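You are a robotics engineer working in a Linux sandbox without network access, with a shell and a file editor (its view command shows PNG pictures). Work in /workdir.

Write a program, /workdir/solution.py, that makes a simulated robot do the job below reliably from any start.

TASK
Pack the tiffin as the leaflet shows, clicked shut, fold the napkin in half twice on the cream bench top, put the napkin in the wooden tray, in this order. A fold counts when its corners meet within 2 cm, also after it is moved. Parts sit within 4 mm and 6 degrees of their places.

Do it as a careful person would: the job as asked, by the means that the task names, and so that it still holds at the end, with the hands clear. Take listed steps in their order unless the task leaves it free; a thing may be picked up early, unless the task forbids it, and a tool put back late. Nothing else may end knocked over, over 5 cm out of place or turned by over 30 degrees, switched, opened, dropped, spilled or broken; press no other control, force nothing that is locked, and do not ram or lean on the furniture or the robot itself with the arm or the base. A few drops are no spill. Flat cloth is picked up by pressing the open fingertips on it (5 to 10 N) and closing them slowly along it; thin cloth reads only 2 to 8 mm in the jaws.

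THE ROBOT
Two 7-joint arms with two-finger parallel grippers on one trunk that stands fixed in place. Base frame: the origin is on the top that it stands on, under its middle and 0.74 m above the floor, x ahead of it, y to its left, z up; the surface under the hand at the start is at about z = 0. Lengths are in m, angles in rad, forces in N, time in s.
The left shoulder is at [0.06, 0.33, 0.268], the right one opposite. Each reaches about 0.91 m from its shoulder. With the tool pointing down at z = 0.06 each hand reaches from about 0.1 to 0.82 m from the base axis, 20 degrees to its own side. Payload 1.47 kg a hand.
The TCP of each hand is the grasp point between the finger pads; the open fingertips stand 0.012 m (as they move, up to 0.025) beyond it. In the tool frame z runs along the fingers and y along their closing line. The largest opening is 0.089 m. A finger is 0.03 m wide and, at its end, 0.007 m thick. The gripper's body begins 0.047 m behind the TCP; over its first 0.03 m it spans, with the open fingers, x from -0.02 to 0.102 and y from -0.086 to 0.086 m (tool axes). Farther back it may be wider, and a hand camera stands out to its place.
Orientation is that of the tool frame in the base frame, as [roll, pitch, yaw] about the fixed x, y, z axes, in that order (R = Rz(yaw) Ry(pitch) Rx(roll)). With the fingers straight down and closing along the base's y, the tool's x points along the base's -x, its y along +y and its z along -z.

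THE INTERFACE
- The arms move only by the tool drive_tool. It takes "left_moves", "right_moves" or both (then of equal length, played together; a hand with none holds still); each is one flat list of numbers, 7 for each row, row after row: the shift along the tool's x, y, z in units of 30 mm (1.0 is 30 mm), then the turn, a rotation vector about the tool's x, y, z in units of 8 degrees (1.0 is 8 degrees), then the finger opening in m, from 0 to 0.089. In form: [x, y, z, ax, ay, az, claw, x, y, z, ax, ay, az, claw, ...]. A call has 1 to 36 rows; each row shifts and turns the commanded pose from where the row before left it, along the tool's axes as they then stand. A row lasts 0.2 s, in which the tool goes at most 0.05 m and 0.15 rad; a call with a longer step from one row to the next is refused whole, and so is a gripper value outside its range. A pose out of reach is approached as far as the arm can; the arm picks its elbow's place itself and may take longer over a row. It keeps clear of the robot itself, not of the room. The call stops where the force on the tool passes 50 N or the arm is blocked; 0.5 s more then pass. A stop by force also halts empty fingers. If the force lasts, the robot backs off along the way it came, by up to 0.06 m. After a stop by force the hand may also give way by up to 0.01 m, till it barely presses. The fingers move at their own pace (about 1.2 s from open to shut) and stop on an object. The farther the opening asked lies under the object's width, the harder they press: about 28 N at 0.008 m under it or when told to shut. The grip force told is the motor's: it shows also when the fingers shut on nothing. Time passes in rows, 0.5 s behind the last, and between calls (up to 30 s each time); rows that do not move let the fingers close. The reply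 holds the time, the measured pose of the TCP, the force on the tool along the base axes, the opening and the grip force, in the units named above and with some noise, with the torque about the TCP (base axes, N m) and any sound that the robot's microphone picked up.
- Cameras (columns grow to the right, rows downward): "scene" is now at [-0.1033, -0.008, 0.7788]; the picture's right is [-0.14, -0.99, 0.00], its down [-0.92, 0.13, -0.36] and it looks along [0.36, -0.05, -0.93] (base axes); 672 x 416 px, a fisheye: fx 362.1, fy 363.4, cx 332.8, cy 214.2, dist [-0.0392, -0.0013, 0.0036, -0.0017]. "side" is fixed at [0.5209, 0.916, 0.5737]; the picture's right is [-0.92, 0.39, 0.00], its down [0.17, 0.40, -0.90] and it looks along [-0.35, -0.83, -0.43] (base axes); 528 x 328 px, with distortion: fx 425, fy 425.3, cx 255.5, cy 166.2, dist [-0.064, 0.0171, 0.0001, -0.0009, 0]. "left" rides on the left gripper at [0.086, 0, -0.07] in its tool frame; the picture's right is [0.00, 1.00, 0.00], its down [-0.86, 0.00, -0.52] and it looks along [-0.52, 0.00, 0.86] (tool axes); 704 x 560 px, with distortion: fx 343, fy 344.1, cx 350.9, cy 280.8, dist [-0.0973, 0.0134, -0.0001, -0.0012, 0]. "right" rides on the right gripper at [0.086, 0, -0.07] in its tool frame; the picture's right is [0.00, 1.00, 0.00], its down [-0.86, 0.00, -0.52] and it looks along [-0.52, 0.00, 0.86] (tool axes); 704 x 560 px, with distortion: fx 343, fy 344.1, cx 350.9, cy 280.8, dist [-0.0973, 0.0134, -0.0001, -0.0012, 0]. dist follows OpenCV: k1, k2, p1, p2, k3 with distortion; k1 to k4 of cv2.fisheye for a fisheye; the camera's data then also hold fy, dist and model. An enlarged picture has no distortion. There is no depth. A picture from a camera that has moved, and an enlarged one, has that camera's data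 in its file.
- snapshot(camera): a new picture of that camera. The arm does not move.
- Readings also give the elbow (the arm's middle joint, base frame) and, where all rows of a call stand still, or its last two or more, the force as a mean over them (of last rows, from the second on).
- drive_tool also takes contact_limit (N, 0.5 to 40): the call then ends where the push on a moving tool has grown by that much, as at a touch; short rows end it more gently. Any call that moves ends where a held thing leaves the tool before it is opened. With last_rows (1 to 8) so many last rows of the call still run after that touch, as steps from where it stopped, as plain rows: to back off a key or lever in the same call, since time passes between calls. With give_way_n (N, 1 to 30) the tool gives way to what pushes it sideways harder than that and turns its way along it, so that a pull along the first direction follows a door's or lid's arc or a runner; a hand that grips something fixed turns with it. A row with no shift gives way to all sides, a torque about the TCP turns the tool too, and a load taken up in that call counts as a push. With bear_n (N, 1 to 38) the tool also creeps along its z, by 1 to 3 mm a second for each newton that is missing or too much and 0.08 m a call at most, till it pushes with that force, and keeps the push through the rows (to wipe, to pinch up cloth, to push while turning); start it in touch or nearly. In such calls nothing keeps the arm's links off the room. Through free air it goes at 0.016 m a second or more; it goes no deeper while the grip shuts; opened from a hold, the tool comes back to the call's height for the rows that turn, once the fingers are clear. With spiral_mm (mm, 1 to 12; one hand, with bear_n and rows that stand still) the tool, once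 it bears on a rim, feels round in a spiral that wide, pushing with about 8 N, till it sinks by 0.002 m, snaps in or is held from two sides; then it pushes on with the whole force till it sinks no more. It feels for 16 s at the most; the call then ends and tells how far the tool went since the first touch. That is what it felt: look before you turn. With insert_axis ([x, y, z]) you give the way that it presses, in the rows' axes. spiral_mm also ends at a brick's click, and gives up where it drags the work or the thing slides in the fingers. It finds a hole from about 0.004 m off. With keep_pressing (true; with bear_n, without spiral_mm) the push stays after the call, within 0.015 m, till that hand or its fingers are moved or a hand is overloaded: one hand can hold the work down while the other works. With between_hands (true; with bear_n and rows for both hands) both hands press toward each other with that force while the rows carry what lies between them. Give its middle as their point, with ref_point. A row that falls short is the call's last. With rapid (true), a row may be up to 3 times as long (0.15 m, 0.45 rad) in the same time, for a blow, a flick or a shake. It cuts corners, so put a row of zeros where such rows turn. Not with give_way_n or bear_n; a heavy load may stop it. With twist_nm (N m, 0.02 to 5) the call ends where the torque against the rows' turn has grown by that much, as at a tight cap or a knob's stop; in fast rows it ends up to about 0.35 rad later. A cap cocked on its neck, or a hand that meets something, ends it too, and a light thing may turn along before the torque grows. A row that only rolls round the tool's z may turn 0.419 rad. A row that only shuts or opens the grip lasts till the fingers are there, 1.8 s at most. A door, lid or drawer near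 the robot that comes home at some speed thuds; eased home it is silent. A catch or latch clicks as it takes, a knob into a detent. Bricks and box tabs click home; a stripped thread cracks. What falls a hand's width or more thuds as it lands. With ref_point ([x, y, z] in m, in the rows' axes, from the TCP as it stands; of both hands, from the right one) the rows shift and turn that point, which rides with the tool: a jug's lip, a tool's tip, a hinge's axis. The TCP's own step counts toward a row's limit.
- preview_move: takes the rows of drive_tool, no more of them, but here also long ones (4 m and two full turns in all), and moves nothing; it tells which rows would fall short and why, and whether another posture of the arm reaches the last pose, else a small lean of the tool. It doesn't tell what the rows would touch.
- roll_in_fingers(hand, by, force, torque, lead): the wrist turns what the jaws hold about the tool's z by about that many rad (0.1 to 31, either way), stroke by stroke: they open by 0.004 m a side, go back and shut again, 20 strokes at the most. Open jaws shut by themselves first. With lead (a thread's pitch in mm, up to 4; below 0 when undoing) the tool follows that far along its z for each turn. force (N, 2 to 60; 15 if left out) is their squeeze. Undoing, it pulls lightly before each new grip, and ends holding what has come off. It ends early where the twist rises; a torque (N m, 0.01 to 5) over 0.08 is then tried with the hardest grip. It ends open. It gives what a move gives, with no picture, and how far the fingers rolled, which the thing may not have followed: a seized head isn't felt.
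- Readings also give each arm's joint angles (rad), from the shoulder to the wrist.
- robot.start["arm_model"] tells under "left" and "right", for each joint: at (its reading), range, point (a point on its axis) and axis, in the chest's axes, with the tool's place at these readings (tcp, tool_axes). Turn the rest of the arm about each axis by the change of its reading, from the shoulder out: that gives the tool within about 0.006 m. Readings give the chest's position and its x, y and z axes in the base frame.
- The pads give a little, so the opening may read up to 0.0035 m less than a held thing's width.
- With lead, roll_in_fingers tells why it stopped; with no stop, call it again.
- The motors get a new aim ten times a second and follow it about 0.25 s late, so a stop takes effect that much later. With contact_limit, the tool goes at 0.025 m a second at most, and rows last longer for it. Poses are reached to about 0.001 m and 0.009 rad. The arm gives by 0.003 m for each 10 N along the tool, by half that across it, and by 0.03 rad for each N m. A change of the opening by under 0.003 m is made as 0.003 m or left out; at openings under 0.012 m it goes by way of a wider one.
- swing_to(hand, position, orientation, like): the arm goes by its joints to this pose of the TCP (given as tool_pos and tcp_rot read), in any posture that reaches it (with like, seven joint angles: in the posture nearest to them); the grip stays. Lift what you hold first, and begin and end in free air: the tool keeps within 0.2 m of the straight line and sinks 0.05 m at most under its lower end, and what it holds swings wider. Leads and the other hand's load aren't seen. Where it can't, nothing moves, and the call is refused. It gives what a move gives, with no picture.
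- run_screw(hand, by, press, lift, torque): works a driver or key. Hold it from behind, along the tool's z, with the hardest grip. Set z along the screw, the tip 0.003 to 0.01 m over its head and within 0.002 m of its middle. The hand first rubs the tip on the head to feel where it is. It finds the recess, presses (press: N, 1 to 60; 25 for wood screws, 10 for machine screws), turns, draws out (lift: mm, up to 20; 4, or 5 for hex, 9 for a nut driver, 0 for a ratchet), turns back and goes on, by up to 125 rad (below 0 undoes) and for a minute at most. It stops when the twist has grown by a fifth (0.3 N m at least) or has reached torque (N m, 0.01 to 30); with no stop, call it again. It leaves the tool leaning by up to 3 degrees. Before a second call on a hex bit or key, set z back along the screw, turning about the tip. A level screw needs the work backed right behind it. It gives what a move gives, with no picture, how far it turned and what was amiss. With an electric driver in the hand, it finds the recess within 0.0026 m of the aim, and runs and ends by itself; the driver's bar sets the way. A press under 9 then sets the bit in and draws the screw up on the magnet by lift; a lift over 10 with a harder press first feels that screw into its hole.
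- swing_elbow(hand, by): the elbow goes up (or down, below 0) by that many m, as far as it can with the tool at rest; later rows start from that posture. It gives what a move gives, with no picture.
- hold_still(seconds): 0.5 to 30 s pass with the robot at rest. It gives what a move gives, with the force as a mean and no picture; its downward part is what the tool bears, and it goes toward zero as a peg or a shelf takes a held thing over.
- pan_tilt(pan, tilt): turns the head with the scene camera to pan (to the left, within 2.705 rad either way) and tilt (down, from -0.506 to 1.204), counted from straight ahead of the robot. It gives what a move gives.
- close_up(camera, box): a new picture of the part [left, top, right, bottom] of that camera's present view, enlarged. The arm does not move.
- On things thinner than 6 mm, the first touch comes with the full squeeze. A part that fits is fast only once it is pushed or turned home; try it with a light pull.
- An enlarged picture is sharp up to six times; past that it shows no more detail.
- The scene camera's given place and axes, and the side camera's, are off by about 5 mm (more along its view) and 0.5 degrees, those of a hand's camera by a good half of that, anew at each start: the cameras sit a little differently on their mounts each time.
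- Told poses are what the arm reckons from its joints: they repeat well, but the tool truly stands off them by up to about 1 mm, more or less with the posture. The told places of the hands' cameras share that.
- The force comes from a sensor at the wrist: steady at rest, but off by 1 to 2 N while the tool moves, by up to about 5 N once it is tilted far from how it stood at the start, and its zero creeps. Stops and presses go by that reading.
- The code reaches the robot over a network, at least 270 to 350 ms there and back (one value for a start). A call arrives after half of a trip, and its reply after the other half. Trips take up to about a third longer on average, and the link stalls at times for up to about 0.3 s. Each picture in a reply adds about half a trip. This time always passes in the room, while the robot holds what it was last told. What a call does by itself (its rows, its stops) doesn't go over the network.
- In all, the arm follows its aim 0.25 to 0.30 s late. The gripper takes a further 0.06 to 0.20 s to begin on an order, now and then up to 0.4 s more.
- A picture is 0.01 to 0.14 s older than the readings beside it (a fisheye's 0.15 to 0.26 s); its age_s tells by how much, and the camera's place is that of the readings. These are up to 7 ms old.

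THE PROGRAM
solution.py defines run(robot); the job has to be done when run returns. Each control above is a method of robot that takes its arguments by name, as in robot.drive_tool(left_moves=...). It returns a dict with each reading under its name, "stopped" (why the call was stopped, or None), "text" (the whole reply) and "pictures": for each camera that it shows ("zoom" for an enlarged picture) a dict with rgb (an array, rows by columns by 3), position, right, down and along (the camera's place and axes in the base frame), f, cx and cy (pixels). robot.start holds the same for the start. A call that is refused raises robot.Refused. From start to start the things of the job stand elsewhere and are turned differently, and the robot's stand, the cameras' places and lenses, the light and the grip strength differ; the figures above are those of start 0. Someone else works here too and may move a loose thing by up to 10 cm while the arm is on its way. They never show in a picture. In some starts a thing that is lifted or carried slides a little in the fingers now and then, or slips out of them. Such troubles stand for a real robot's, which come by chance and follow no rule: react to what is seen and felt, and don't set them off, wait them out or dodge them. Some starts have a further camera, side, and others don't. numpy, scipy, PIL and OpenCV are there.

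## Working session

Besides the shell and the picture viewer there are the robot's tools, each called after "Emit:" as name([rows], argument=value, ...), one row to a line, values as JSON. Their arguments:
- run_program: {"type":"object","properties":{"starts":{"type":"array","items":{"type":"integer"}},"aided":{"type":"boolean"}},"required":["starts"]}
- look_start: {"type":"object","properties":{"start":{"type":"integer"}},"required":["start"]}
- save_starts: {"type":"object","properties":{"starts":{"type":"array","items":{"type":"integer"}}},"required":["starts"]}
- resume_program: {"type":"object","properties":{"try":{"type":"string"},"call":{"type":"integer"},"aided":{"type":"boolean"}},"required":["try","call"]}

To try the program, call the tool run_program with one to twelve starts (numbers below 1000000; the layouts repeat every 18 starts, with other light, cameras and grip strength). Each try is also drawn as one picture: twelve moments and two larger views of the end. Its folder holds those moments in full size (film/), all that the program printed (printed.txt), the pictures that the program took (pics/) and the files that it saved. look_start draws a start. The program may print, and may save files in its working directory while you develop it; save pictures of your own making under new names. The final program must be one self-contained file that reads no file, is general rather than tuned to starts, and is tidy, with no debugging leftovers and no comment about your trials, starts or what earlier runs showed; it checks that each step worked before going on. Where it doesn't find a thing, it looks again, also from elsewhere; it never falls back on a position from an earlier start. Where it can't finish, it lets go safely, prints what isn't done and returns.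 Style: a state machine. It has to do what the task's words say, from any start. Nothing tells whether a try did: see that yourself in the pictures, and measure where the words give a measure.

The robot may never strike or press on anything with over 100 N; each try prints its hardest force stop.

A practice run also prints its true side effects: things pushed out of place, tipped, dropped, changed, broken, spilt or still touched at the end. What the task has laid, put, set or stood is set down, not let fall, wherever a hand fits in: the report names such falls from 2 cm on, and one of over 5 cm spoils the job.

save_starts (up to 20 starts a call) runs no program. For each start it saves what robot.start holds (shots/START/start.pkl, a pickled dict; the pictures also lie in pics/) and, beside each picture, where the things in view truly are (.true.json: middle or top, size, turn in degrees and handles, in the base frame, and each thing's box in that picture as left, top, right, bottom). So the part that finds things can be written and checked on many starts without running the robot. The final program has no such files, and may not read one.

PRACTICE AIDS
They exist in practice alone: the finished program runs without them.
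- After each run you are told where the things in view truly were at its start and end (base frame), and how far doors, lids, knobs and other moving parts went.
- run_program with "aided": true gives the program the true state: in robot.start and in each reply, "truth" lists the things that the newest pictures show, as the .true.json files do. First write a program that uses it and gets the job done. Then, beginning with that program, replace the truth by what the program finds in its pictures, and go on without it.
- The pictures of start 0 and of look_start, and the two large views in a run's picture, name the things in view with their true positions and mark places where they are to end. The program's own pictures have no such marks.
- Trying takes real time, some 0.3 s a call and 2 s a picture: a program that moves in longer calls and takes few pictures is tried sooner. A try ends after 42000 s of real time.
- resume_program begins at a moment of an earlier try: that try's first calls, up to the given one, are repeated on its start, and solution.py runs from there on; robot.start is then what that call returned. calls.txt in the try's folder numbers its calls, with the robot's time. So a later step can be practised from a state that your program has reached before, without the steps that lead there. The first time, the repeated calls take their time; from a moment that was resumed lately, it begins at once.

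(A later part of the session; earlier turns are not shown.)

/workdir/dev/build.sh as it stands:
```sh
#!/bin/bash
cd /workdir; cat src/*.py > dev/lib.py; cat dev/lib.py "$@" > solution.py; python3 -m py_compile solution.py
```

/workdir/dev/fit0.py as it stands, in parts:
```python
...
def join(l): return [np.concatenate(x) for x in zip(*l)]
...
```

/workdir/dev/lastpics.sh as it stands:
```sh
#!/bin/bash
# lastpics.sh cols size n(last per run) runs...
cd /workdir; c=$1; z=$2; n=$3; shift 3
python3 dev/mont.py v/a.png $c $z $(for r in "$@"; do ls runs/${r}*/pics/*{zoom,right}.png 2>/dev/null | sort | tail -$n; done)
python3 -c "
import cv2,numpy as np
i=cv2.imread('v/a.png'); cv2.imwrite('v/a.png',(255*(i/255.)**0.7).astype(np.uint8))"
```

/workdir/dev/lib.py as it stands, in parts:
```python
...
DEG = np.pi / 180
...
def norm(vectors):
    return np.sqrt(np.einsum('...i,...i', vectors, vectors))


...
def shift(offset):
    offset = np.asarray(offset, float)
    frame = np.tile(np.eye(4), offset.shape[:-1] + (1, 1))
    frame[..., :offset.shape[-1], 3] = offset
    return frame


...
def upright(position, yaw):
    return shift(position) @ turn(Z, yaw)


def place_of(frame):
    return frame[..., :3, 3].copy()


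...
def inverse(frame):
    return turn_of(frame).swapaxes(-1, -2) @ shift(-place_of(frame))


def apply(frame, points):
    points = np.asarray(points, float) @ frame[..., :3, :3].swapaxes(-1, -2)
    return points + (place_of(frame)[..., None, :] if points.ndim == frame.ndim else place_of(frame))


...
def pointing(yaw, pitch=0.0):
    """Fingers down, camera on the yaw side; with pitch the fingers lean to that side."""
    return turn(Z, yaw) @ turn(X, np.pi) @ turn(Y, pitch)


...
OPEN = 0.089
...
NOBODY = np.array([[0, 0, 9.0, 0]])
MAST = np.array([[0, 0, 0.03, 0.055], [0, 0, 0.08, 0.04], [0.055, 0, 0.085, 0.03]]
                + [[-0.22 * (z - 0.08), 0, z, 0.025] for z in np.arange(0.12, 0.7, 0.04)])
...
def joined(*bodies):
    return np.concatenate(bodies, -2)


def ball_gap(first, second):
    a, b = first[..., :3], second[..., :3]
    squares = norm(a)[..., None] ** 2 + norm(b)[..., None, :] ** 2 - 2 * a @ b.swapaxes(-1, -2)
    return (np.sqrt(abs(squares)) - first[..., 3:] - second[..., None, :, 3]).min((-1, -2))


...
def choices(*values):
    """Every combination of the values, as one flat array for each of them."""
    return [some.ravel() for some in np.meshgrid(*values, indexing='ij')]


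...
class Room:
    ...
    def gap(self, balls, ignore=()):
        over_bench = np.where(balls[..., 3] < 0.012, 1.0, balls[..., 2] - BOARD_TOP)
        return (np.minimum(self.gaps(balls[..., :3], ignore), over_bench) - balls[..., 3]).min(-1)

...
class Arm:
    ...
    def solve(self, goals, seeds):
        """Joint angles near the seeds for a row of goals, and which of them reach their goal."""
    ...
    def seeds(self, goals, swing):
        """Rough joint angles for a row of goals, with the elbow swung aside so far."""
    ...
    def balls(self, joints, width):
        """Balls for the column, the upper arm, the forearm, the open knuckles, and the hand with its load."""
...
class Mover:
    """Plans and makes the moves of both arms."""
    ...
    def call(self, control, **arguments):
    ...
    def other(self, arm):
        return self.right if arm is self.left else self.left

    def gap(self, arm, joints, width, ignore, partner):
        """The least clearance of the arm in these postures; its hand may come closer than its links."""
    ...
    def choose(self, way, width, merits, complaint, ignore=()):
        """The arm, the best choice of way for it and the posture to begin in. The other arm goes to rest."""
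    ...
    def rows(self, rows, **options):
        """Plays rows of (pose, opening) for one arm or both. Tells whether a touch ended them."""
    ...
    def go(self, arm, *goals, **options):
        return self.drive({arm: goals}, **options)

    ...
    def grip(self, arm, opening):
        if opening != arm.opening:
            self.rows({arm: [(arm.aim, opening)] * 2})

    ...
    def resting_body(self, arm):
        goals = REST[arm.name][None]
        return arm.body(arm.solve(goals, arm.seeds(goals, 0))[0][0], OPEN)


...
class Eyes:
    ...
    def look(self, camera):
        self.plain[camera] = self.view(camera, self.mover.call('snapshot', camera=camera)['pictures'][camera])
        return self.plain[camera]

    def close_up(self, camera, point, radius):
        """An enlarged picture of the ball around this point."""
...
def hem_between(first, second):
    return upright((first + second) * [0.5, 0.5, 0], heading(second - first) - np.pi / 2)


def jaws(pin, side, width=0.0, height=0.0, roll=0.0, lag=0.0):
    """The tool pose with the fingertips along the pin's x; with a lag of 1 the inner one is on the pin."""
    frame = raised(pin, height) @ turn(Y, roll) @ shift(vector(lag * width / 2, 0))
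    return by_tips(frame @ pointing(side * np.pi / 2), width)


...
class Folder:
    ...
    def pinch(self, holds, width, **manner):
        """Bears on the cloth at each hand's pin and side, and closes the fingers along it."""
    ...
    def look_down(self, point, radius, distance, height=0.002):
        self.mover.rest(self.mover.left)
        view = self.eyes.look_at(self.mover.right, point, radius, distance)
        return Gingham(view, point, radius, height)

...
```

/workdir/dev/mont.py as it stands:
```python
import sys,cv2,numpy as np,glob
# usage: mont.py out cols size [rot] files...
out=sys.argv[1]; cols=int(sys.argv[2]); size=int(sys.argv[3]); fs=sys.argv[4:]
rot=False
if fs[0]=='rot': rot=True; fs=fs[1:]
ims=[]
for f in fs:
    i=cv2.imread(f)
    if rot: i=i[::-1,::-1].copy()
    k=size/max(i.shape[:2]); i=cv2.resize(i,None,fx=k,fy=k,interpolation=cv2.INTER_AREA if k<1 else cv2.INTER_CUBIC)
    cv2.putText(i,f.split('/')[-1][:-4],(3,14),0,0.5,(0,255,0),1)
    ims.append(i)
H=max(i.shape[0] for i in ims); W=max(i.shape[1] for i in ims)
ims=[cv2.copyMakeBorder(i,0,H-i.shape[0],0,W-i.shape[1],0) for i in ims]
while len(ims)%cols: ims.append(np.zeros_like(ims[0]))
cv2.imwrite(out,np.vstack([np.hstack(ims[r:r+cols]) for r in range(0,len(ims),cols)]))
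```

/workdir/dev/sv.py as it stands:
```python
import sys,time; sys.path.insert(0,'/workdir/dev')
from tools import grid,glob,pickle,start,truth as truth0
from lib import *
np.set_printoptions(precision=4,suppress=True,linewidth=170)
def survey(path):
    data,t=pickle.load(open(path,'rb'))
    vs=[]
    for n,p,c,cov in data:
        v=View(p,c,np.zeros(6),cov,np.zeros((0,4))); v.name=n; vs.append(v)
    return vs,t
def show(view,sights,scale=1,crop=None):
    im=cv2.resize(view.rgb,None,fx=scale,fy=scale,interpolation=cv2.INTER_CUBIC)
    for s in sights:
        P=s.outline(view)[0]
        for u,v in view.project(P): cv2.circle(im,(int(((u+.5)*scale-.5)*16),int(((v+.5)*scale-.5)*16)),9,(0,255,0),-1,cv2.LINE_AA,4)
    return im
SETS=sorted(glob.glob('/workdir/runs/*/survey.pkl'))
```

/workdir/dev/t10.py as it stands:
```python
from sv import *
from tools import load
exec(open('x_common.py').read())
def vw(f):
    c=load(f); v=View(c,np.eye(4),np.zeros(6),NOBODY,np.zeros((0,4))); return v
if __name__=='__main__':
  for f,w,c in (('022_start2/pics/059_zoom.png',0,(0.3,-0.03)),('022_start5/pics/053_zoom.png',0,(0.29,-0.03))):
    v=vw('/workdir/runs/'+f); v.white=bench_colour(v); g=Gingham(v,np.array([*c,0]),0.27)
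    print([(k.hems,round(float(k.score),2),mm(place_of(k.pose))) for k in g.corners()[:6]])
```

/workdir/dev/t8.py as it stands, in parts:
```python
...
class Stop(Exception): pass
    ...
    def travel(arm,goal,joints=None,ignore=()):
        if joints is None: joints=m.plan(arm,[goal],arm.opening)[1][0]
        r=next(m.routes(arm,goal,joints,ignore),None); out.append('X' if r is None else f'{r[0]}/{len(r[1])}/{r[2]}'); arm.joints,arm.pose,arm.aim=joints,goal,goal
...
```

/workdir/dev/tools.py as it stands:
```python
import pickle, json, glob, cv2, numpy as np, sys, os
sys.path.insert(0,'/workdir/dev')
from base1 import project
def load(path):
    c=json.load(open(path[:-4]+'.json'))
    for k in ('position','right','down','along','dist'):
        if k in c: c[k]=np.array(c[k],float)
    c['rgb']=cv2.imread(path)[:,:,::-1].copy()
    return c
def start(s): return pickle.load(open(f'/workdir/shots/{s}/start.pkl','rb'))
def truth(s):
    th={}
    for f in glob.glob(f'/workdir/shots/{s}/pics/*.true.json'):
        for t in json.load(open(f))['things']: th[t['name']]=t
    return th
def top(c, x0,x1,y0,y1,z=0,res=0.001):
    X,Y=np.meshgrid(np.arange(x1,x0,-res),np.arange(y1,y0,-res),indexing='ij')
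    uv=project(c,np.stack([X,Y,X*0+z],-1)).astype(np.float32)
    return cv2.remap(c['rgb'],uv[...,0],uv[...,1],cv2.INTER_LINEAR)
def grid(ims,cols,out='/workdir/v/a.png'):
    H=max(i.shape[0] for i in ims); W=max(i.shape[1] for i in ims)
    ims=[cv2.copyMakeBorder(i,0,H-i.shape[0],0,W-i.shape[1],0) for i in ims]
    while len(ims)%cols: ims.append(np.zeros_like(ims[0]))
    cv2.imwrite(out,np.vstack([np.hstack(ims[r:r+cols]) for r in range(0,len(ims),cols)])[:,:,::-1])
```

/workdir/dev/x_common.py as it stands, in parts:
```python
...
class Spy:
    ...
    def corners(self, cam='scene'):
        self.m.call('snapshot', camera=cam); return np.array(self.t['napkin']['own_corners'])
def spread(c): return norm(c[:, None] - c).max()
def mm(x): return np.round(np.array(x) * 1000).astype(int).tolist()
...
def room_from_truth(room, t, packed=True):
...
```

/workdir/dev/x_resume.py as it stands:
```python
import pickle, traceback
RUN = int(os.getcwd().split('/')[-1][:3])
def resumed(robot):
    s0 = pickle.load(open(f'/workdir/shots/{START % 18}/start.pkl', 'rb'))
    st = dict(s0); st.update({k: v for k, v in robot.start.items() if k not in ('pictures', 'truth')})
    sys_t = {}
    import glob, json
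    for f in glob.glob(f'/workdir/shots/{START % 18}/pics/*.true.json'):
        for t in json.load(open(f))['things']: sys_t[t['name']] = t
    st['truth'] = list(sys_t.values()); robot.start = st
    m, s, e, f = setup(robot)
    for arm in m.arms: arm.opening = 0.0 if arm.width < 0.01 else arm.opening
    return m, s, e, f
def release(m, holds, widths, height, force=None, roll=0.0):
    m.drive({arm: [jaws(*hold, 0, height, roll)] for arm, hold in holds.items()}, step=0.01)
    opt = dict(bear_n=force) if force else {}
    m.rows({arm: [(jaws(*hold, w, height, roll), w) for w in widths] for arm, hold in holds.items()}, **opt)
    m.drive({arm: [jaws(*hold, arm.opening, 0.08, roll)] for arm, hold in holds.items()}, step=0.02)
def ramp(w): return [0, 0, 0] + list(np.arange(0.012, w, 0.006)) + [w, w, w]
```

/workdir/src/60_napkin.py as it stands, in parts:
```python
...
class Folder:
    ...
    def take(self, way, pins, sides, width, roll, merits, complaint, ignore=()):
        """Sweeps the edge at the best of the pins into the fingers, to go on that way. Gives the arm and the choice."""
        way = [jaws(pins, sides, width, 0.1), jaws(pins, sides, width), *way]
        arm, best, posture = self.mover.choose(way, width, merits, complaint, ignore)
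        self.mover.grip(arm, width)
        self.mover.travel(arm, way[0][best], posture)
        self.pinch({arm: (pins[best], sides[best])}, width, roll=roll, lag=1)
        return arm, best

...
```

View /workdir/v/a.png

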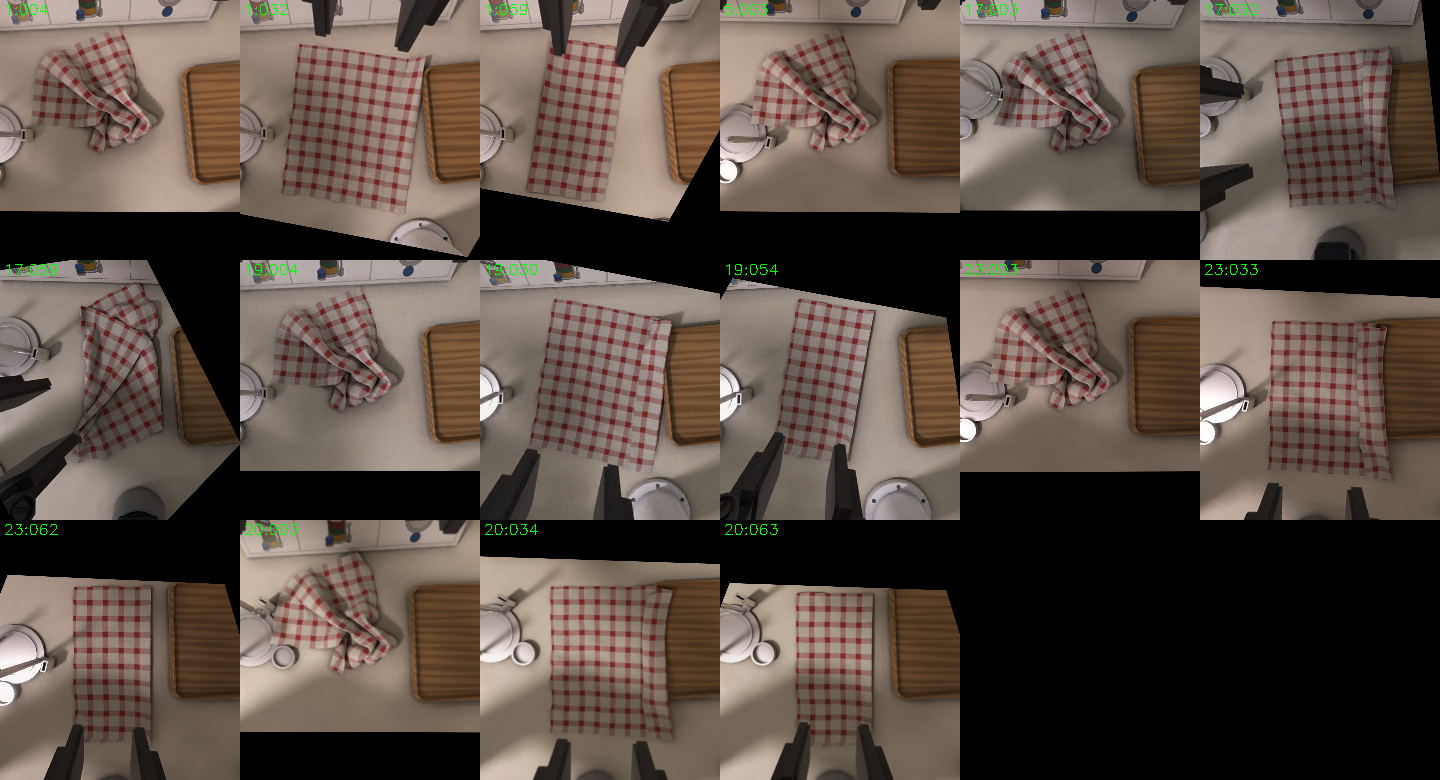

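```bash
cd /workdir
cat > dev/e_m2.py <<'E'
def strip(s):
    K = s.corners(); hem = hem_between((K[1] + K[2]) / 2, (K[0] + K[3]) / 2)
    sign = np.sign(apply(inverse(hem), np.array(s.t['napkin']['centre']))[0])
    return hem, sign
def show(tag, s, frame):
    c = apply(inverse(frame), s.corners()); print(tag, str(mm(c)).replace(' ', ''), mm(spread(c)), end='; ')
def m2(m, s, f, inset, w, force=7.5):
    hem, sign = strip(s)
    ways, sides = choices((1, -1), (1, -1))
    pins = hem @ upright((sign * (0.15 - inset), 0), ways * np.pi / 2)
    L = 0.15 - w / 2
    pts = [(0, 0.1), (0, 0), (0, 0.18), (-0.095, 0.18), (-0.095, L + 0.012), (0.05, 0.03), (0.07, 0.008), (0.085, 0.008), (0.085, 0.1)]
    way = [jaws(pins @ shift((x, 0, z)), sides) for x, z in pts]
    arm, best, posture = m.choose(way, w, 0, 'no room')
    way = [g[best] for g in way]; pin, side = pins[best], sides[best]
    m.grip(arm, w); m.travel(arm, way[0], posture)
    f.pinch({arm: (pin, side)}, w); show('pinched', s, pin)
    m.go(arm, *way[2:4], step=0.02); m.call('hold_still', seconds=1); show('hung', s, pin)
    f.eyes.look('scene'); f.eyes.close_up('scene', place_of(way[3]) - 0.08 * Z, 0.13)
    m.go(arm, *way[4:7], step=0.012)
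    m.rows({arm: [(arm.aim, 0.012), *[(way[7], 0.04)] * 4]}); m.go(arm, way[8])
    show(arm.name + ' done', s, pin)
    f.look_down(apply(pin, (0.01, 0, 0)), 0.13, 0.28)
def run(robot):
    try:
        m, s, e, f = resumed(robot); f.note = lambda *a: print(*a, end='; ')
        m2(m, s, f, *VARIANTS[RUN])
    except Exception: print(traceback.format_exc()[-600:])
VARIANTS = {48: (0.07, 0.05), 49: (0.07, 0.05), 50: (0.045, 0.05), 51: (0.045, 0.05)}
E
dev/build.sh dev/x_common.py dev/x_resume.py dev/e_m2.py; tail -2 runs/047_start{1,19,23}/calls.txt | cut -c1-120
```

```text
tail: option used in invalid context -- 2
```

Emit:
resume_program(try="runs/047_start1", call=43, aided=true)

```text
start 1: the program ran to its end; ended at 188 s after 18 calls; force stops 0; side effects: none; picture: runs/048_start1/film.png
truly, at the start (base frame, m): tiffin carrier middle [0.271, 0.029, 0.077], turned -91.0 degrees; yellow tin middle [0.462, 0.327, 0.029], turned -92.0 degrees; green tin middle [0.457, 0.207, 0.029], turned -92.0 degrees; red tin middle [0.345, 0.332, 0.029], turned -92.0 degrees; pickle pot middle [0.257, 0.372, 0.022], turned -92.0 degrees; steel cover middle [0.336, 0.185, 0.022], turned 90.0 degrees; tiffin spoon middle [0.206, 0.372, 0.066], turned -92.0 degrees; salt pot middle [0.254, 0.308, 0.027], turned -92.0 degrees; pickle lid middle [0.251, 0.245, 0.016], turned 88.0 degrees; carrying handle middle [0.156, 0.197, 0.014], turned 128.0 degrees; salt lid middle [0.249, 0.177, 0.016], turned 88.0 degrees; napkin middle [0.356, -0.18, 0.014], its own corners [[0.338, -0.231, 0.001], [0.256, -0.178, 0.03], [0.315, -0.033, 0.001], [0.505, -0.216, 0.003]], 41% lying open; cream bench top top [0.332, -0.075, 0.0], turned 90.0 degrees;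 napkin tray top [0.317, -0.454, 0.005], turned -84.0 degrees; leaflet middle [0.603, -0.175, 0.133], turned -87.0 degrees; yellow chopping board middle [0.345, 0.272, 0.023], turned -92.0 degrees
truly, at the end (base frame, m): tiffin carrier middle [0.271, 0.029, 0.077], turned -91.0 degrees; yellow tin middle [0.462, 0.327, 0.029], turned -92.0 degrees; green tin middle [0.457, 0.207, 0.029], turned -92.0 degrees; red tin middle [0.345, 0.332, 0.029], turned -92.0 degrees; pickle pot middle [0.257, 0.372, 0.022], turned -92.0 degrees; steel cover middle [0.336, 0.185, 0.022], turned 90.0 degrees; tiffin spoon middle [0.206, 0.372, 0.066], turned -92.0 degrees; salt pot middle [0.254, 0.308, 0.027], turned -92.0 degrees; pickle lid middle [0.251, 0.245, 0.016], turned 88.0 degrees; carrying handle middle [0.156, 0.197, 0.014], turned 128.0 degrees; salt lid middle [0.249, 0.177, 0.016], turned 88.0 degrees; napkin middle [0.336, -0.168, 0.008], its own corners [[0.281, -0.229, 0.001], [0.253, -0.229, 0.001], [0.253, -0.236, 0.001], [0.312, -0.202, 0.001]], 23% lying open; cream bench top top [0.332, -0.075, 0.0], turned 90.0 degrees; napkin tray top [0.317, -0.454, 0.005], turned -84.0 degrees; leaflet middle [0.603, -0.175, 0.133], turned -87.0 degrees; wooden tray middle [0.317, -0.454, 0.011], turned -84.0 degrees
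w [0.0023]; pinched [[140,-73,1],[-129,-77,1],[-132,-79,2],[124,-83,1]] 272; hung [[-82,-63,15],[-95,-73,41],[-108,-75,47],[-60,-30,42]] 66; right done [[-32,-73,1],[-60,-77,1],[-59,-84,1],[-5,-41,1]] 68;
```

Emit:
resume_program(try="runs/047_start23", call=47, aided=true)

```text
start 23: the program ran to its end; ended at 202 s after 18 calls; force stops 0; side effects: none; picture: runs/049_start23/film.png
truly, at the start (base frame, m): tiffin carrier middle [0.271, 0.188, 0.077], turned -104.0 degrees; yellow tin middle [0.459, 0.515, 0.029], turned -94.0 degrees; green tin middle [0.451, 0.395, 0.029], turned -94.0 degrees; red tin middle [0.343, 0.523, 0.029], turned -94.0 degrees; pickle pot middle [0.256, 0.566, 0.022], turned -94.0 degrees; steel cover middle [0.334, 0.403, 0.022], turned -94.0 degrees; tiffin spoon middle [0.205, 0.568, 0.066], turned -94.0 degrees; salt pot middle [0.251, 0.502, 0.027], turned -94.0 degrees; pickle lid middle [0.247, 0.439, 0.016], turned 86.0 degrees; carrying handle middle [0.153, 0.507, 0.014], turned 143.0 degrees; salt lid middle [0.242, 0.372, 0.016], turned 86.0 degrees; napkin middle [0.356, 0.02, 0.014], its own corners [[0.338, -0.031, 0.001], [0.256, 0.022, 0.03], [0.314, 0.165, 0.01], [0.506, -0.016, 0.003]], 42% lying open; cream bench top top [0.332, 0.125, 0.0], turned 90.0 degrees; napkin tray top [0.326, -0.224, 0.005], turned -88.0 degrees; leaflet middle [0.615, 0.078, 0.133], turned -91.0 degrees; red tape gun middle [0.241, 0.939, 0.029], turned 10.0 degrees
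truly, at the end (base frame, m): tiffin carrier middle [0.271, 0.188, 0.077], turned -104.0 degrees; yellow tin middle [0.459, 0.515, 0.029], turned -94.0 degrees; green tin middle [0.451, 0.395, 0.029], turned -94.0 degrees; red tin middle [0.343, 0.523, 0.029], turned -94.0 degrees; pickle pot middle [0.256, 0.566, 0.022], turned -94.0 degrees; steel cover middle [0.334, 0.403, 0.022], turned -94.0 degrees; tiffin spoon middle [0.205, 0.568, 0.066], turned -94.0 degrees; salt pot middle [0.251, 0.502, 0.027], turned -94.0 degrees; pickle lid middle [0.247, 0.439, 0.016], turned 86.0 degrees; carrying handle middle [0.153, 0.507, 0.014], turned 143.0 degrees; salt lid middle [0.242, 0.372, 0.016], turned 86.0 degrees; napkin middle [0.257, -0.014, 0.009], its own corners [[0.207, 0.056, 0.001], [0.199, 0.035, 0.009], [0.147, -0.015, 0.001], [0.282, 0.001, 0.001]], 28% lying open; cream bench top top [0.332, 0.125, 0.0], turned 90.0 degrees; napkin tray top [0.326, -0.224, 0.005], turned -88.0 degrees; wooden tray middle [0.326, -0.224, 0.011], turned -88.0 degrees; leaflet middle [0.615, 0.078, 0.133], turned -91.0 degrees
w [0.0097]; pinched [[139,83,3],[-130,81,2],[-141,76,1],[136,79,2]] 280; hung [[-66,52,31],[-128,40,41],[-131,-2,1],[-13,-14,3]] 133; right done [[-66,62,1],[-74,41,9],[-126,-9,1],[9,7,1]] 136;
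```

Emit:
resume_program(try="runs/047_start1", call=43, aided=true)

```text
start 1: the program ran to its end; ended at 196 s after 18 calls; force stops 0; side effects: none; picture: runs/050_start1/film.png
truly, at the start (base frame, m): tiffin carrier middle [0.271, 0.029, 0.077], turned -91.0 degrees; yellow tin middle [0.462, 0.327, 0.029], turned -92.0 degrees; green tin middle [0.457, 0.207, 0.029], turned -92.0 degrees; red tin middle [0.345, 0.332, 0.029], turned -92.0 degrees; pickle pot middle [0.257, 0.372, 0.022], turned -92.0 degrees; steel cover middle [0.336, 0.185, 0.022], turned 90.0 degrees; tiffin spoon middle [0.206, 0.372, 0.066], turned -92.0 degrees; salt pot middle [0.254, 0.308, 0.027], turned -92.0 degrees; pickle lid middle [0.251, 0.245, 0.016], turned 88.0 degrees; carrying handle middle [0.156, 0.197, 0.014], turned 128.0 degrees; salt lid middle [0.249, 0.177, 0.016], turned 88.0 degrees; napkin middle [0.356, -0.18, 0.014], its own corners [[0.338, -0.231, 0.001], [0.256, -0.178, 0.03], [0.315, -0.033, 0.001], [0.505, -0.216, 0.003]], 41% lying open; cream bench top top [0.332, -0.075, 0.0], turned 90.0 degrees; napkin tray top [0.317, -0.454, 0.005], turned -84.0 degrees; leaflet middle [0.603, -0.175, 0.133], turned -87.0 degrees; yellow chopping board middle [0.345, 0.272, 0.023], turned -92.0 degrees
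truly, at the end (base frame, m): tiffin carrier middle [0.271, 0.029, 0.077], turned -91.0 degrees; yellow tin middle [0.462, 0.327, 0.029], turned -92.0 degrees; green tin middle [0.457, 0.207, 0.029], turned -92.0 degrees; red tin middle [0.345, 0.332, 0.029], turned -92.0 degrees; pickle pot middle [0.257, 0.372, 0.022], turned -92.0 degrees; steel cover middle [0.336, 0.185, 0.022], turned 90.0 degrees; tiffin spoon middle [0.206, 0.372, 0.066], turned -92.0 degrees; salt pot middle [0.254, 0.308, 0.027], turned -92.0 degrees; pickle lid middle [0.251, 0.245, 0.016], turned 88.0 degrees; carrying handle middle [0.156, 0.197, 0.014], turned 128.0 degrees; salt lid middle [0.249, 0.177, 0.016], turned 88.0 degrees; napkin middle [0.332, -0.152, 0.009], its own corners [[0.262, -0.216, 0.001], [0.243, -0.199, 0.001], [0.248, -0.211, 0.001], [0.312, -0.199, 0.001]], 23% lying open; cream bench top top [0.332, -0.075, 0.0], turned 90.0 degrees; napkin tray top [0.317, -0.454, 0.005], turned -84.0 degrees; leaflet middle [0.603, -0.175, 0.133], turned -87.0 degrees; wooden tray middle [0.317, -0.454, 0.011], turned -84.0 degrees
w [0.0028]; pinched [[145,-86,1],[-137,-91,1],[-140,-91,1],[133,-95,1]] 286; hung [[-85,-65,23],[-108,-63,23],[-109,-66,32],[-67,-40,34]] 49; right done [[-53,-88,1],[-74,-74,1],[-67,-85,1],[-6,-63,1]] 69;
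```

Emit:
resume_program(try="runs/047_start23", call=47, aided=true)

```text
start 23: the program ran to its end; ended at 201 s after 18 calls; force stops 0; side effects: none; picture: runs/051_start23/film.png
truly, at the start (base frame, m): tiffin carrier middle [0.271, 0.188, 0.077], turned -104.0 degrees; yellow tin middle [0.459, 0.515, 0.029], turned -94.0 degrees; green tin middle [0.451, 0.395, 0.029], turned -94.0 degrees; red tin middle [0.343, 0.523, 0.029], turned -94.0 degrees; pickle pot middle [0.256, 0.566, 0.022], turned -94.0 degrees; steel cover middle [0.334, 0.403, 0.022], turned -94.0 degrees; tiffin spoon middle [0.205, 0.568, 0.066], turned -94.0 degrees; salt pot middle [0.251, 0.502, 0.027], turned -94.0 degrees; pickle lid middle [0.247, 0.439, 0.016], turned 86.0 degrees; carrying handle middle [0.153, 0.507, 0.014], turned 143.0 degrees; salt lid middle [0.242, 0.372, 0.016], turned 86.0 degrees; napkin middle [0.356, 0.02, 0.014], its own corners [[0.338, -0.031, 0.001], [0.256, 0.022, 0.03], [0.314, 0.165, 0.01], [0.506, -0.016, 0.003]], 42% lying open; cream bench top top [0.332, 0.125, 0.0], turned 90.0 degrees; napkin tray top [0.326, -0.224, 0.005], turned -88.0 degrees; leaflet middle [0.615, 0.078, 0.133], turned -91.0 degrees; red tape gun middle [0.241, 0.939, 0.029], turned 10.0 degrees
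truly, at the end (base frame, m): tiffin carrier middle [0.271, 0.188, 0.077], turned -104.0 degrees; yellow tin middle [0.459, 0.515, 0.029], turned -94.0 degrees; green tin middle [0.451, 0.395, 0.029], turned -94.0 degrees; red tin middle [0.343, 0.523, 0.029], turned -94.0 degrees; pickle pot middle [0.256, 0.566, 0.022], turned -94.0 degrees; steel cover middle [0.334, 0.403, 0.022], turned -94.0 degrees; tiffin spoon middle [0.205, 0.568, 0.066], turned -94.0 degrees; salt pot middle [0.251, 0.502, 0.027], turned -94.0 degrees; pickle lid middle [0.247, 0.439, 0.016], turned 86.0 degrees; carrying handle middle [0.153, 0.507, 0.014], turned 143.0 degrees; salt lid middle [0.242, 0.372, 0.016], turned 86.0 degrees; napkin middle [0.264, -0.037, 0.015], its own corners [[0.232, 0.035, 0.001], [0.191, 0.009, 0.019], [0.176, -0.048, 0.001], [0.283, -0.074, 0.001]], 23% lying open; cream bench top top [0.332, 0.125, 0.0], turned 90.0 degrees; napkin tray top [0.326, -0.224, 0.005], turned -88.0 degrees; wooden tray middle [0.326, -0.224, 0.011], turned -88.0 degrees; leaflet middle [0.615, 0.078, 0.133], turned -91.0 degrees
w [0.0097]; pinched [[145,97,3],[-136,99,2],[-146,93,1],[140,94,2]] 291; hung [[-122,54,20],[-117,26,28],[-103,-19,1],[-35,-38,2]] 128; right done [[-41,66,1],[-82,40,19],[-97,-17,1],[10,-43,1]] 125;
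```

```bash
cd /workdir && dev/lastpics.sh 4 300 2 048 049 050 051
```

```text
(no output)
```

View /workdir/v/a.png

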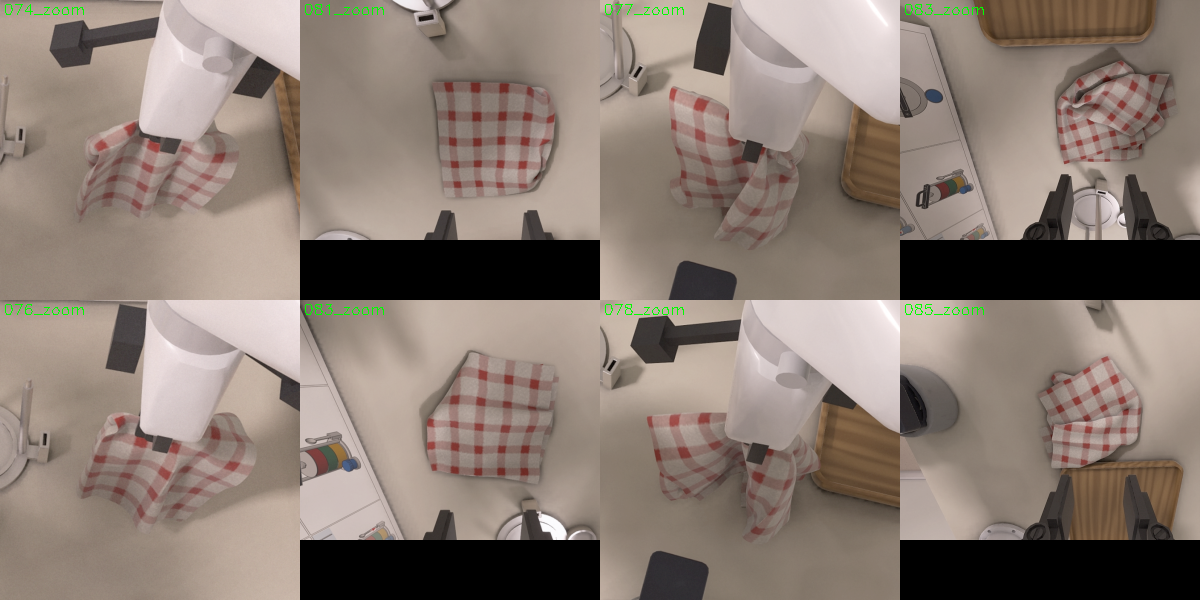

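```bash
cd /workdir
cat > dev/e_m2.py <<'E'
def strip(s):
    K = s.corners(); hem = hem_between((K[1] + K[2]) / 2, (K[0] + K[3]) / 2)
    sign = np.sign(apply(inverse(hem), np.array(s.t['napkin']['centre']))[0])
    return hem, sign, norm((K[1] + K[2]) / 2 - (K[0] + K[3]) / 2) / 2
def show(tag, s, frame):
    c = apply(inverse(frame), s.corners()); print(tag, str(mm(c)).replace(' ', ''), mm(spread(c)), end='; ')
def over(m, s, f, inset, depth, push, power=1.3, only=None):
    hem, sign, half = strip(s); w = depth + 0.016
    ends, sides = choices((1, -1) if only is None else (only,), (1, -1))
    mids = hem @ upright((sign * inset, 0), ends * np.pi / 2)      # x toward the lifted end
    R = half - depth; pins = mids @ shift((R, 0, 0))
    u = np.linspace(1, -1, 11)[1:]
    arc = [jaws(mids @ shift((R * a, 0, 0.008 + 0.108 * (1 - abs(a) ** power) ** (1 / power))), sides) for a in u]
    rel = [jaws(mids @ shift((-R - push, 0, z)), sides, 0.02, lag=-1) for z in (0.008, 0.1)]
    arm, best = f.take(arc + rel, pins, sides, w, 2 * DEG, 0, 'no room')
    mid, side = mids[best], sides[best]; print(arm.name, ends[best], side, end=' '); show('pinched', s, mid)
    m.go(arm, *[g[best] for g in arc[:5]], step=0.015); show('top', s, mid)
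    f.eyes.look('scene'); f.eyes.close_up('scene', place_of(mid) + 0.04 * Z, 0.17)
    m.go(arm, *[g[best] for g in arc[5:]], step=0.012); show('over', s, mid)
    f.eyes.close_up('scene', apply(mid, (-0.08, 0, 0)), 0.13)
    m.rows({arm: [(jaws(mid @ shift((-R, 0, 0.008)), side, x, lag=-1), x) for x in (0.012, 0.02, 0.02, 0.02)]})
    if push: m.go(arm, rel[0][best], step=0.005)
    m.go(arm, rel[1][best]); show('done', s, mid)
    f.look_down(apply(mid, (-0.075, 0, 0)), 0.13, 0.28)
def run(robot):
    try:
        m, s, e, f = resumed(robot); f.note = lambda *a: print(*a, end='; ')
        over(m, s, f, *VARIANTS[RUN])
    except Exception: print(traceback.format_exc()[-400:])
VARIANTS = {52: (0.062, 0.026, 0), 53: (0.04, 0.024, 0.025), 54: (0.062, 0.026, 0.025)}
E
sed -i 's/way = \[jaws(pins, sides, width, 0.1), jaws(pins, sides, width), \*way\]/way = [jaws(pins, sides, width, 0.1, lag=1), jaws(pins, sides, width, lag=1), *way]/' src/60_napkin.py
dev/build.sh dev/x_common.py dev/x_resume.py dev/e_m2.py
```

```text
(no output)
```

Emit:
resume_program(try="runs/047_start1", call=43, aided=true)

```text
start 1: the program ran to its end; ended at 152 s after 1 calls; force stops 0; side effects: none; picture: runs/052_start1/film.png
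truly, at the start (base frame, m): tiffin carrier middle [0.271, 0.029, 0.077], turned -91.0 degrees; yellow tin middle [0.462, 0.327, 0.029], turned -92.0 degrees; green tin middle [0.457, 0.207, 0.029], turned -92.0 degrees; red tin middle [0.345, 0.332, 0.029], turned -92.0 degrees; pickle pot middle [0.257, 0.372, 0.022], turned -92.0 degrees; steel cover middle [0.336, 0.185, 0.022], turned 90.0 degrees; tiffin spoon middle [0.206, 0.372, 0.066], turned -92.0 degrees; salt pot middle [0.254, 0.308, 0.027], turned -92.0 degrees; pickle lid middle [0.251, 0.245, 0.016], turned 88.0 degrees; carrying handle middle [0.156, 0.197, 0.014], turned 128.0 degrees; salt lid middle [0.249, 0.177, 0.016], turned 88.0 degrees; napkin middle [0.356, -0.18, 0.014], its own corners [[0.338, -0.231, 0.001], [0.256, -0.178, 0.03], [0.315, -0.033, 0.001], [0.505, -0.216, 0.003]], 41% lying open; cream bench top top [0.332, -0.075, 0.0], turned 90.0 degrees; napkin tray top [0.317, -0.454, 0.005], turned -84.0 degrees; leaflet middle [0.603, -0.175, 0.133], turned -87.0 degrees; yellow chopping board middle [0.345, 0.272, 0.023], turned -92.0 degrees
truly, at the end (base frame, m): tiffin carrier middle [0.271, 0.029, 0.077], turned -91.0 degrees; yellow tin middle [0.462, 0.327, 0.029], turned -92.0 degrees; green tin middle [0.457, 0.207, 0.029], turned -92.0 degrees; red tin middle [0.345, 0.332, 0.029], turned -92.0 degrees; pickle pot middle [0.257, 0.372, 0.022], turned -92.0 degrees; steel cover middle [0.336, 0.185, 0.022], turned 90.0 degrees; tiffin spoon middle [0.206, 0.372, 0.066], turned -92.0 degrees; salt pot middle [0.254, 0.308, 0.027], turned -92.0 degrees; pickle lid middle [0.251, 0.245, 0.016], turned 88.0 degrees; carrying handle middle [0.156, 0.197, 0.014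], turned 128.0 degrees; salt lid middle [0.249, 0.177, 0.016], turned 88.0 degrees; napkin middle [0.323, -0.17, 0.002], its own corners [[0.465, -0.26, 0.001], [0.164, -0.218, 0.001], [0.158, -0.219, 0.001], [0.459, -0.267, 0.001]], 51% lying open; cream bench top top [0.332, -0.075, 0.0], turned 90.0 degrees; napkin tray top [0.317, -0.454, 0.005], turned -84.0 degrees; leaflet middle [0.603, -0.175, 0.133], turned -87.0 degrees; wooden tray middle [0.317, -0.454, 0.011], turned -84.0 degrees
   ~~~~~~~~~~~~~~~~~^^^^^^^^^^^^^^^^^^^^^^^^^^^^^^^^^^^^^^^
  File "solution.py", line 692, in choose
    which, best = divmod(best_of(gaps, merits + np.minimum(gaps, 0.015) + busy, complaint), gaps.shape[1])
                         ~~~~~~~^^^^^^^^^^^^^^^^^^^^^^^^^^^^^^^^^^^^^^^^^^^^^^^^^^^^^^^^^^
  File "solution.py", line 483, in best_of
    raise Setback(complaint)
<run_path>.Setback: no room
```

Emit:
resume_program(try="runs/047_start1", call=43, aided=true)

```text
start 1: the program ran to its end; ended at 152 s after 1 calls; force stops 0; side effects: none; picture: runs/053_start1/film.png
truly, at the start (base frame, m): tiffin carrier middle [0.271, 0.029, 0.077], turned -91.0 degrees; yellow tin middle [0.462, 0.327, 0.029], turned -92.0 degrees; green tin middle [0.457, 0.207, 0.029], turned -92.0 degrees; red tin middle [0.345, 0.332, 0.029], turned -92.0 degrees; pickle pot middle [0.257, 0.372, 0.022], turned -92.0 degrees; steel cover middle [0.336, 0.185, 0.022], turned 90.0 degrees; tiffin spoon middle [0.206, 0.372, 0.066], turned -92.0 degrees; salt pot middle [0.254, 0.308, 0.027], turned -92.0 degrees; pickle lid middle [0.251, 0.245, 0.016], turned 88.0 degrees; carrying handle middle [0.156, 0.197, 0.014], turned 128.0 degrees; salt lid middle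 [0.249, 0.177, 0.016], turned 88.0 degrees; napkin middle [0.356, -0.18, 0.014], its own corners [[0.338, -0.231, 0.001], [0.256, -0.178, 0.03], [0.315, -0.033, 0.001], [0.505, -0.216, 0.003]], 41% lying open; cream bench top top [0.332, -0.075, 0.0], turned 90.0 degrees; napkin tray top [0.317, -0.454, 0.005], turned -84.0 degrees; leaflet middle [0.603, -0.175, 0.133], turned -87.0 degrees; yellow chopping board middle [0.345, 0.272, 0.023], turned -92.0 degrees
truly, at the end (base frame, m): tiffin carrier middle [0.271, 0.029, 0.077], turned -91.0 degrees; yellow tin middle [0.462, 0.327, 0.029], turned -92.0 degrees; green tin middle [0.457, 0.207, 0.029], turned -92.0 degrees; red tin middle [0.345, 0.332, 0.029], turned -92.0 degrees; pickle pot middle [0.257, 0.372, 0.022], turned -92.0 degrees; steel cover middle [0.336, 0.185, 0.022], turned 90.0 degrees; tiffin spoon middle [0.206, 0.372, 0.066], turned -92.0 degrees; salt pot middle [0.254, 0.308, 0.027], turned -92.0 degrees; pickle lid middle [0.251, 0.245, 0.016], turned 88.0 degrees; carrying handle middle [0.156, 0.197, 0.014], turned 128.0 degrees; salt lid middle [0.249, 0.177, 0.016], turned 88.0 degrees; napkin middle [0.323, -0.17, 0.002], its own corners [[0.465, -0.26, 0.001], [0.164, -0.218, 0.001], [0.158, -0.219, 0.001], [0.459, -0.267, 0.001]], 51% lying open; cream bench top top [0.332, -0.075, 0.0], turned 90.0 degrees; napkin tray top [0.317, -0.454, 0.005], turned -84.0 degrees; leaflet middle [0.603, -0.175, 0.133], turned -87.0 degrees; wooden tray middle [0.317, -0.454, 0.011], turned -84.0 degrees
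   ~~~~~~~~~~~~~~~~~^^^^^^^^^^^^^^^^^^^^^^^^^^^^^^^^^^^^^^^
  File "solution.py", line 692, in choose
    which, best = divmod(best_of(gaps, merits + np.minimum(gaps, 0.015) + busy, complaint), gaps.shape[1])
                         ~~~~~~~^^^^^^^^^^^^^^^^^^^^^^^^^^^^^^^^^^^^^^^^^^^^^^^^^^^^^^^^^^
  File "solution.py", line 483, in best_of
    raise Setback(complaint)
<run_path>.Setback: no room
```

Emit:
resume_program(try="runs/047_start19", call=39, aided=true)

```text
start 19: the program ran to its end; ended at 140 s after 1 calls; force stops 0; side effects: none; picture: runs/054_start19/film.png
truly, at the start (base frame, m): tiffin carrier middle [0.271, 0.029, 0.077], turned -91.0 degrees; yellow tin middle [0.462, 0.327, 0.029], turned -92.0 degrees; green tin middle [0.457, 0.207, 0.029], turned -92.0 degrees; red tin middle [0.345, 0.332, 0.029], turned -92.0 degrees; pickle pot middle [0.256, 0.372, 0.022], turned -92.0 degrees; steel cover middle [0.336, 0.185, 0.022], turned 90.0 degrees; tiffin spoon middle [0.205, 0.372, 0.066], turned -92.0 degrees; salt pot middle [0.254, 0.308, 0.027], turned -92.0 degrees; pickle lid middle [0.251, 0.246, 0.016], turned 88.0 degrees; carrying handle middle [0.156, 0.197, 0.014], turned 128.0 degrees; salt lid middle [0.249, 0.178, 0.016], turned 88.0 degrees; napkin middle [0.356, -0.179, 0.014], its own corners [[0.338, -0.231, 0.001], [0.256, -0.178, 0.03], [0.315, -0.033, 0.001], [0.506, -0.215, 0.003]], 41% lying open; cream bench top top [0.332, -0.075, 0.0], turned 90.0 degrees; napkin tray top [0.317, -0.454, 0.005], turned -84.0 degrees; leaflet middle [0.603, -0.175, 0.133], turned -87.0 degrees; yellow chopping board middle [0.344, 0.272, 0.023], turned -92.0 degrees
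truly, at the end (base frame, m): tiffin carrier middle [0.271, 0.029, 0.077], turned -91.0 degrees; yellow tin middle [0.462, 0.327, 0.029], turned -92.0 degrees; green tin middle [0.457, 0.207, 0.029], turned -92.0 degrees; red tin middle [0.345, 0.332, 0.029], turned -92.0 degrees; pickle pot middle [0.256, 0.372, 0.022], turned -92.0 degrees; steel cover middle [0.336, 0.185, 0.022], turned 90.0 degrees; tiffin spoon middle [0.205, 0.372, 0.066], turned -92.0 degrees; salt pot middle [0.254, 0.308, 0.027], turned -92.0 degrees; pickle lid middle [0.251, 0.246, 0.016], turned 88.0 degrees; carrying handle middle [0.156, 0.197, 0.014], turned 128.0 degrees; salt lid middle [0.249, 0.178, 0.016], turned 88.0 degrees; napkin middle [0.317, -0.181, 0.002], its own corners [[0.481, -0.134, 0.003], [0.183, -0.083, 0.001], [0.174, -0.088, 0.001], [0.475, -0.136, 0.002]], 51% lying open; cream bench top top [0.332, -0.075, 0.0], turned 90.0 degrees; napkin tray top [0.317, -0.454, 0.005], turned -84.0 degrees; leaflet middle [0.603, -0.175, 0.133], turned -87.0 degrees; wooden tray middle [0.317, -0.454, 0.011], turned -84.0 degrees
   ~~~~~~~~~~~~~~~~~^^^^^^^^^^^^^^^^^^^^^^^^^^^^^^^^^^^^^^^
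  File "solution.py", line 692, in choose
    which, best = divmod(best_of(gaps, merits + np.minimum(gaps, 0.015) + busy, complaint), gaps.shape[1])
                         ~~~~~~~^^^^^^^^^^^^^^^^^^^^^^^^^^^^^^^^^^^^^^^^^^^^^^^^^^^^^^^^^^
  File "solution.py", line 483, in best_of
    raise Setback(complaint)
<run_path>.Setback: no room
```

```bash
cd /workdir && dev/lastpics.sh 3 330 3 052 053 054
```

```text
Traceback (most recent call last):
  File "/workdir/dev/mont.py", line 5, in <module>
    if fs[0]=='rot': rot=True; fs=fs[1:]
       ~~^^^
IndexError: list index out of range
```

View /workdir/v/a.png

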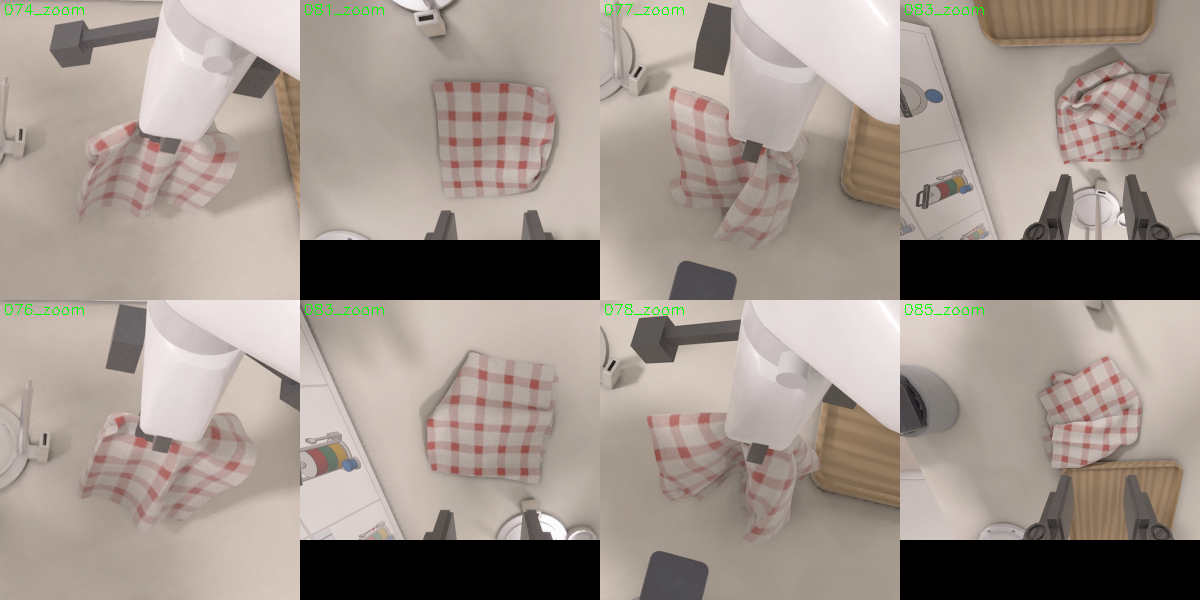

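```bash
cd /workdir && cat > dev/off.py <<'E'
from t10 import *
import lib; lib.mm=mm
class Rb: pass
def world(s):
    t=truth0(s); t.setdefault('yellow chopping board',{'centre':[0.35,t['cream bench top']['top'][1]+0.35],'yaw':-90})
    rb=Rb(); rb.start=start(s); m=Mover(rb); C=room_from_truth(m.room,t); return m,t,C
def terms(m,arm,j,w,partner,ignore=()):
    column, upper, fore, kn, hand = arm.balls(j, w); links=joined(upper,fore); wide=joined(kn,hand)
    d=dict(hand=m.room.gap(hand,ignore),links=m.room.gap(links)-0.01,own=ball_gap(wide,joined(column,upper))-0.02,mast=ball_gap(wide,MAST)-0.012,lmast=ball_gap(links,MAST)-0.015,fore=ball_gap(fore,column)+0.01,other=ball_gap(joined(column,links,wide),partner)-m.aloof)
    k=min(d,key=d.get); return d[k],k
def limits(m,arm,way,w,ignore=()):
    P=m.resting_body(m.other(arm)); out=[]
    for g in way:
        best=(-9,'IK')
        for sw in (0,1,-1):
            j,ok=arm.solve(g[None],arm.seeds(g[None],sw))
            if ok[0]: best=max(best,terms(m,arm,j[0],w,P,ignore))
        out.append('IK' if best[1]=='IK' else f'{best[1]}{mm(best[0])}')
    return ' '.join(out)
E
cat > dev/t18.py <<'E'
from off import *
m,t,C=world(1); print(mm(m.room.leaflet[:2,3]))
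for K in ([[0.465,-0.26,0],[0.164,-0.218,0]],):
    K=np.array(K); hem=hem_between(K[1],K[0])
    for arm in m.arms:
      for side in (1,-1):
        mid=hem@upright((-0.062,0),np.pi/2)
        print(arm.name,side,limits(m,arm,[jaws(mid@shift((x,0,z)),side,w) for x,z,w in ((0.145,0,0.042),(0.124,0.01,0),(0,0.11,0),(-0.124,0.01,0),(-0.145,0,0.042))],0.042))
E
cd dev; python3 t18.py
```

```text
[507, -180]
left 1 hand11 hand34 other0 hand45 other29
left -1 hand11 hand34 other0 hand45 other29
right 1 hand11 hand34 hand59 IK IK
right -1 hand11 hand34 hand109 IK IK
```

```bash
cd /workdir && cat > dev/t19.py <<'E'
from off import *
m,t,C=world(17); arm=m.right
for p,pitch in (((0.32,-0.31,0.39),15),((0.24,-0.31,0.55),45),((0.2,-0.31,0.62),60),((0.26,-0.31,0.62),60),((0.22,-0.32,0.7),80),((0.28,-0.32,0.55),30)):
    g=shift(p)@pointing(0,pitch*DEG); j,ok=arm.solve(g[None],arm.seeds(g[None],0)); c,u,f,k,h=arm.balls(j[0],OPEN); b=joined(u,f,k,h)
    print(p,pitch,ok,np.round(j[0],2),'x',mm([(b[:,0]-b[:,3]).min(),(b[:,0]+b[:,3]).max()]),'y',mm([(b[:,1]-b[:,3]).min(),(b[:,1]+b[:,3]).max()]),'hand z',mm((h[:,2]-h[:,3]).min()),'top',mm(b[:,2].max()),terms(m,arm,j[0],OPEN,NOBODY))
E
cd dev; python3 t19.py
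```

```text
(0.32, -0.31, 0.39) 15 [ True] [ 0.09 -0.93  0.    2.37 -0.02  1.45  0.09] x [-207, 407] y [-443, -188] hand z 376 top 636 (np.float64(-0.028271730255047804), 'links')
(0.24, -0.31, 0.55) 45 [ True] [ 0.45 -1.28  0.03  2.19 -0.3   1.51  0.38] x [-255, 272] y [-536, -217] hand z 536 top 730 (np.float64(-0.12113960431044234), 'links')
(0.2, -0.31, 0.62) 60 [ True] [ 2.77 -0.88  0.2   1.9  -1.45  3.01  1.44] x [-86, 304] y [-504, -221] hand z 607 top 765 (np.float64(-0.0888851634803846), 'links')
(0.26, -0.31, 0.62) 60 [ True] [ 0.63 -1.26  0.04  2.14 -0.53  1.36  0.51] x [-235, 274] y [-571, -222] hand z 607 top 748 (np.float64(-0.15557248170007865), 'links')
(0.22, -0.32, 0.7) 80 [ True] [ 2.6  -0.97  0.22  2.08 -2.02  2.73  0.82] x [-86, 309] y [-542, -232] hand z 655 top 799 (np.float64(-0.1265912377732754), 'links')
(0.28, -0.32, 0.55) 30 [ True] [ 0.08 -0.98  0.01  1.98 -0.04  1.62  0.07] x [-216, 341] y [-441, -187] hand z 536 top 771 (np.float64(-0.02630200433493623), 'links')
```

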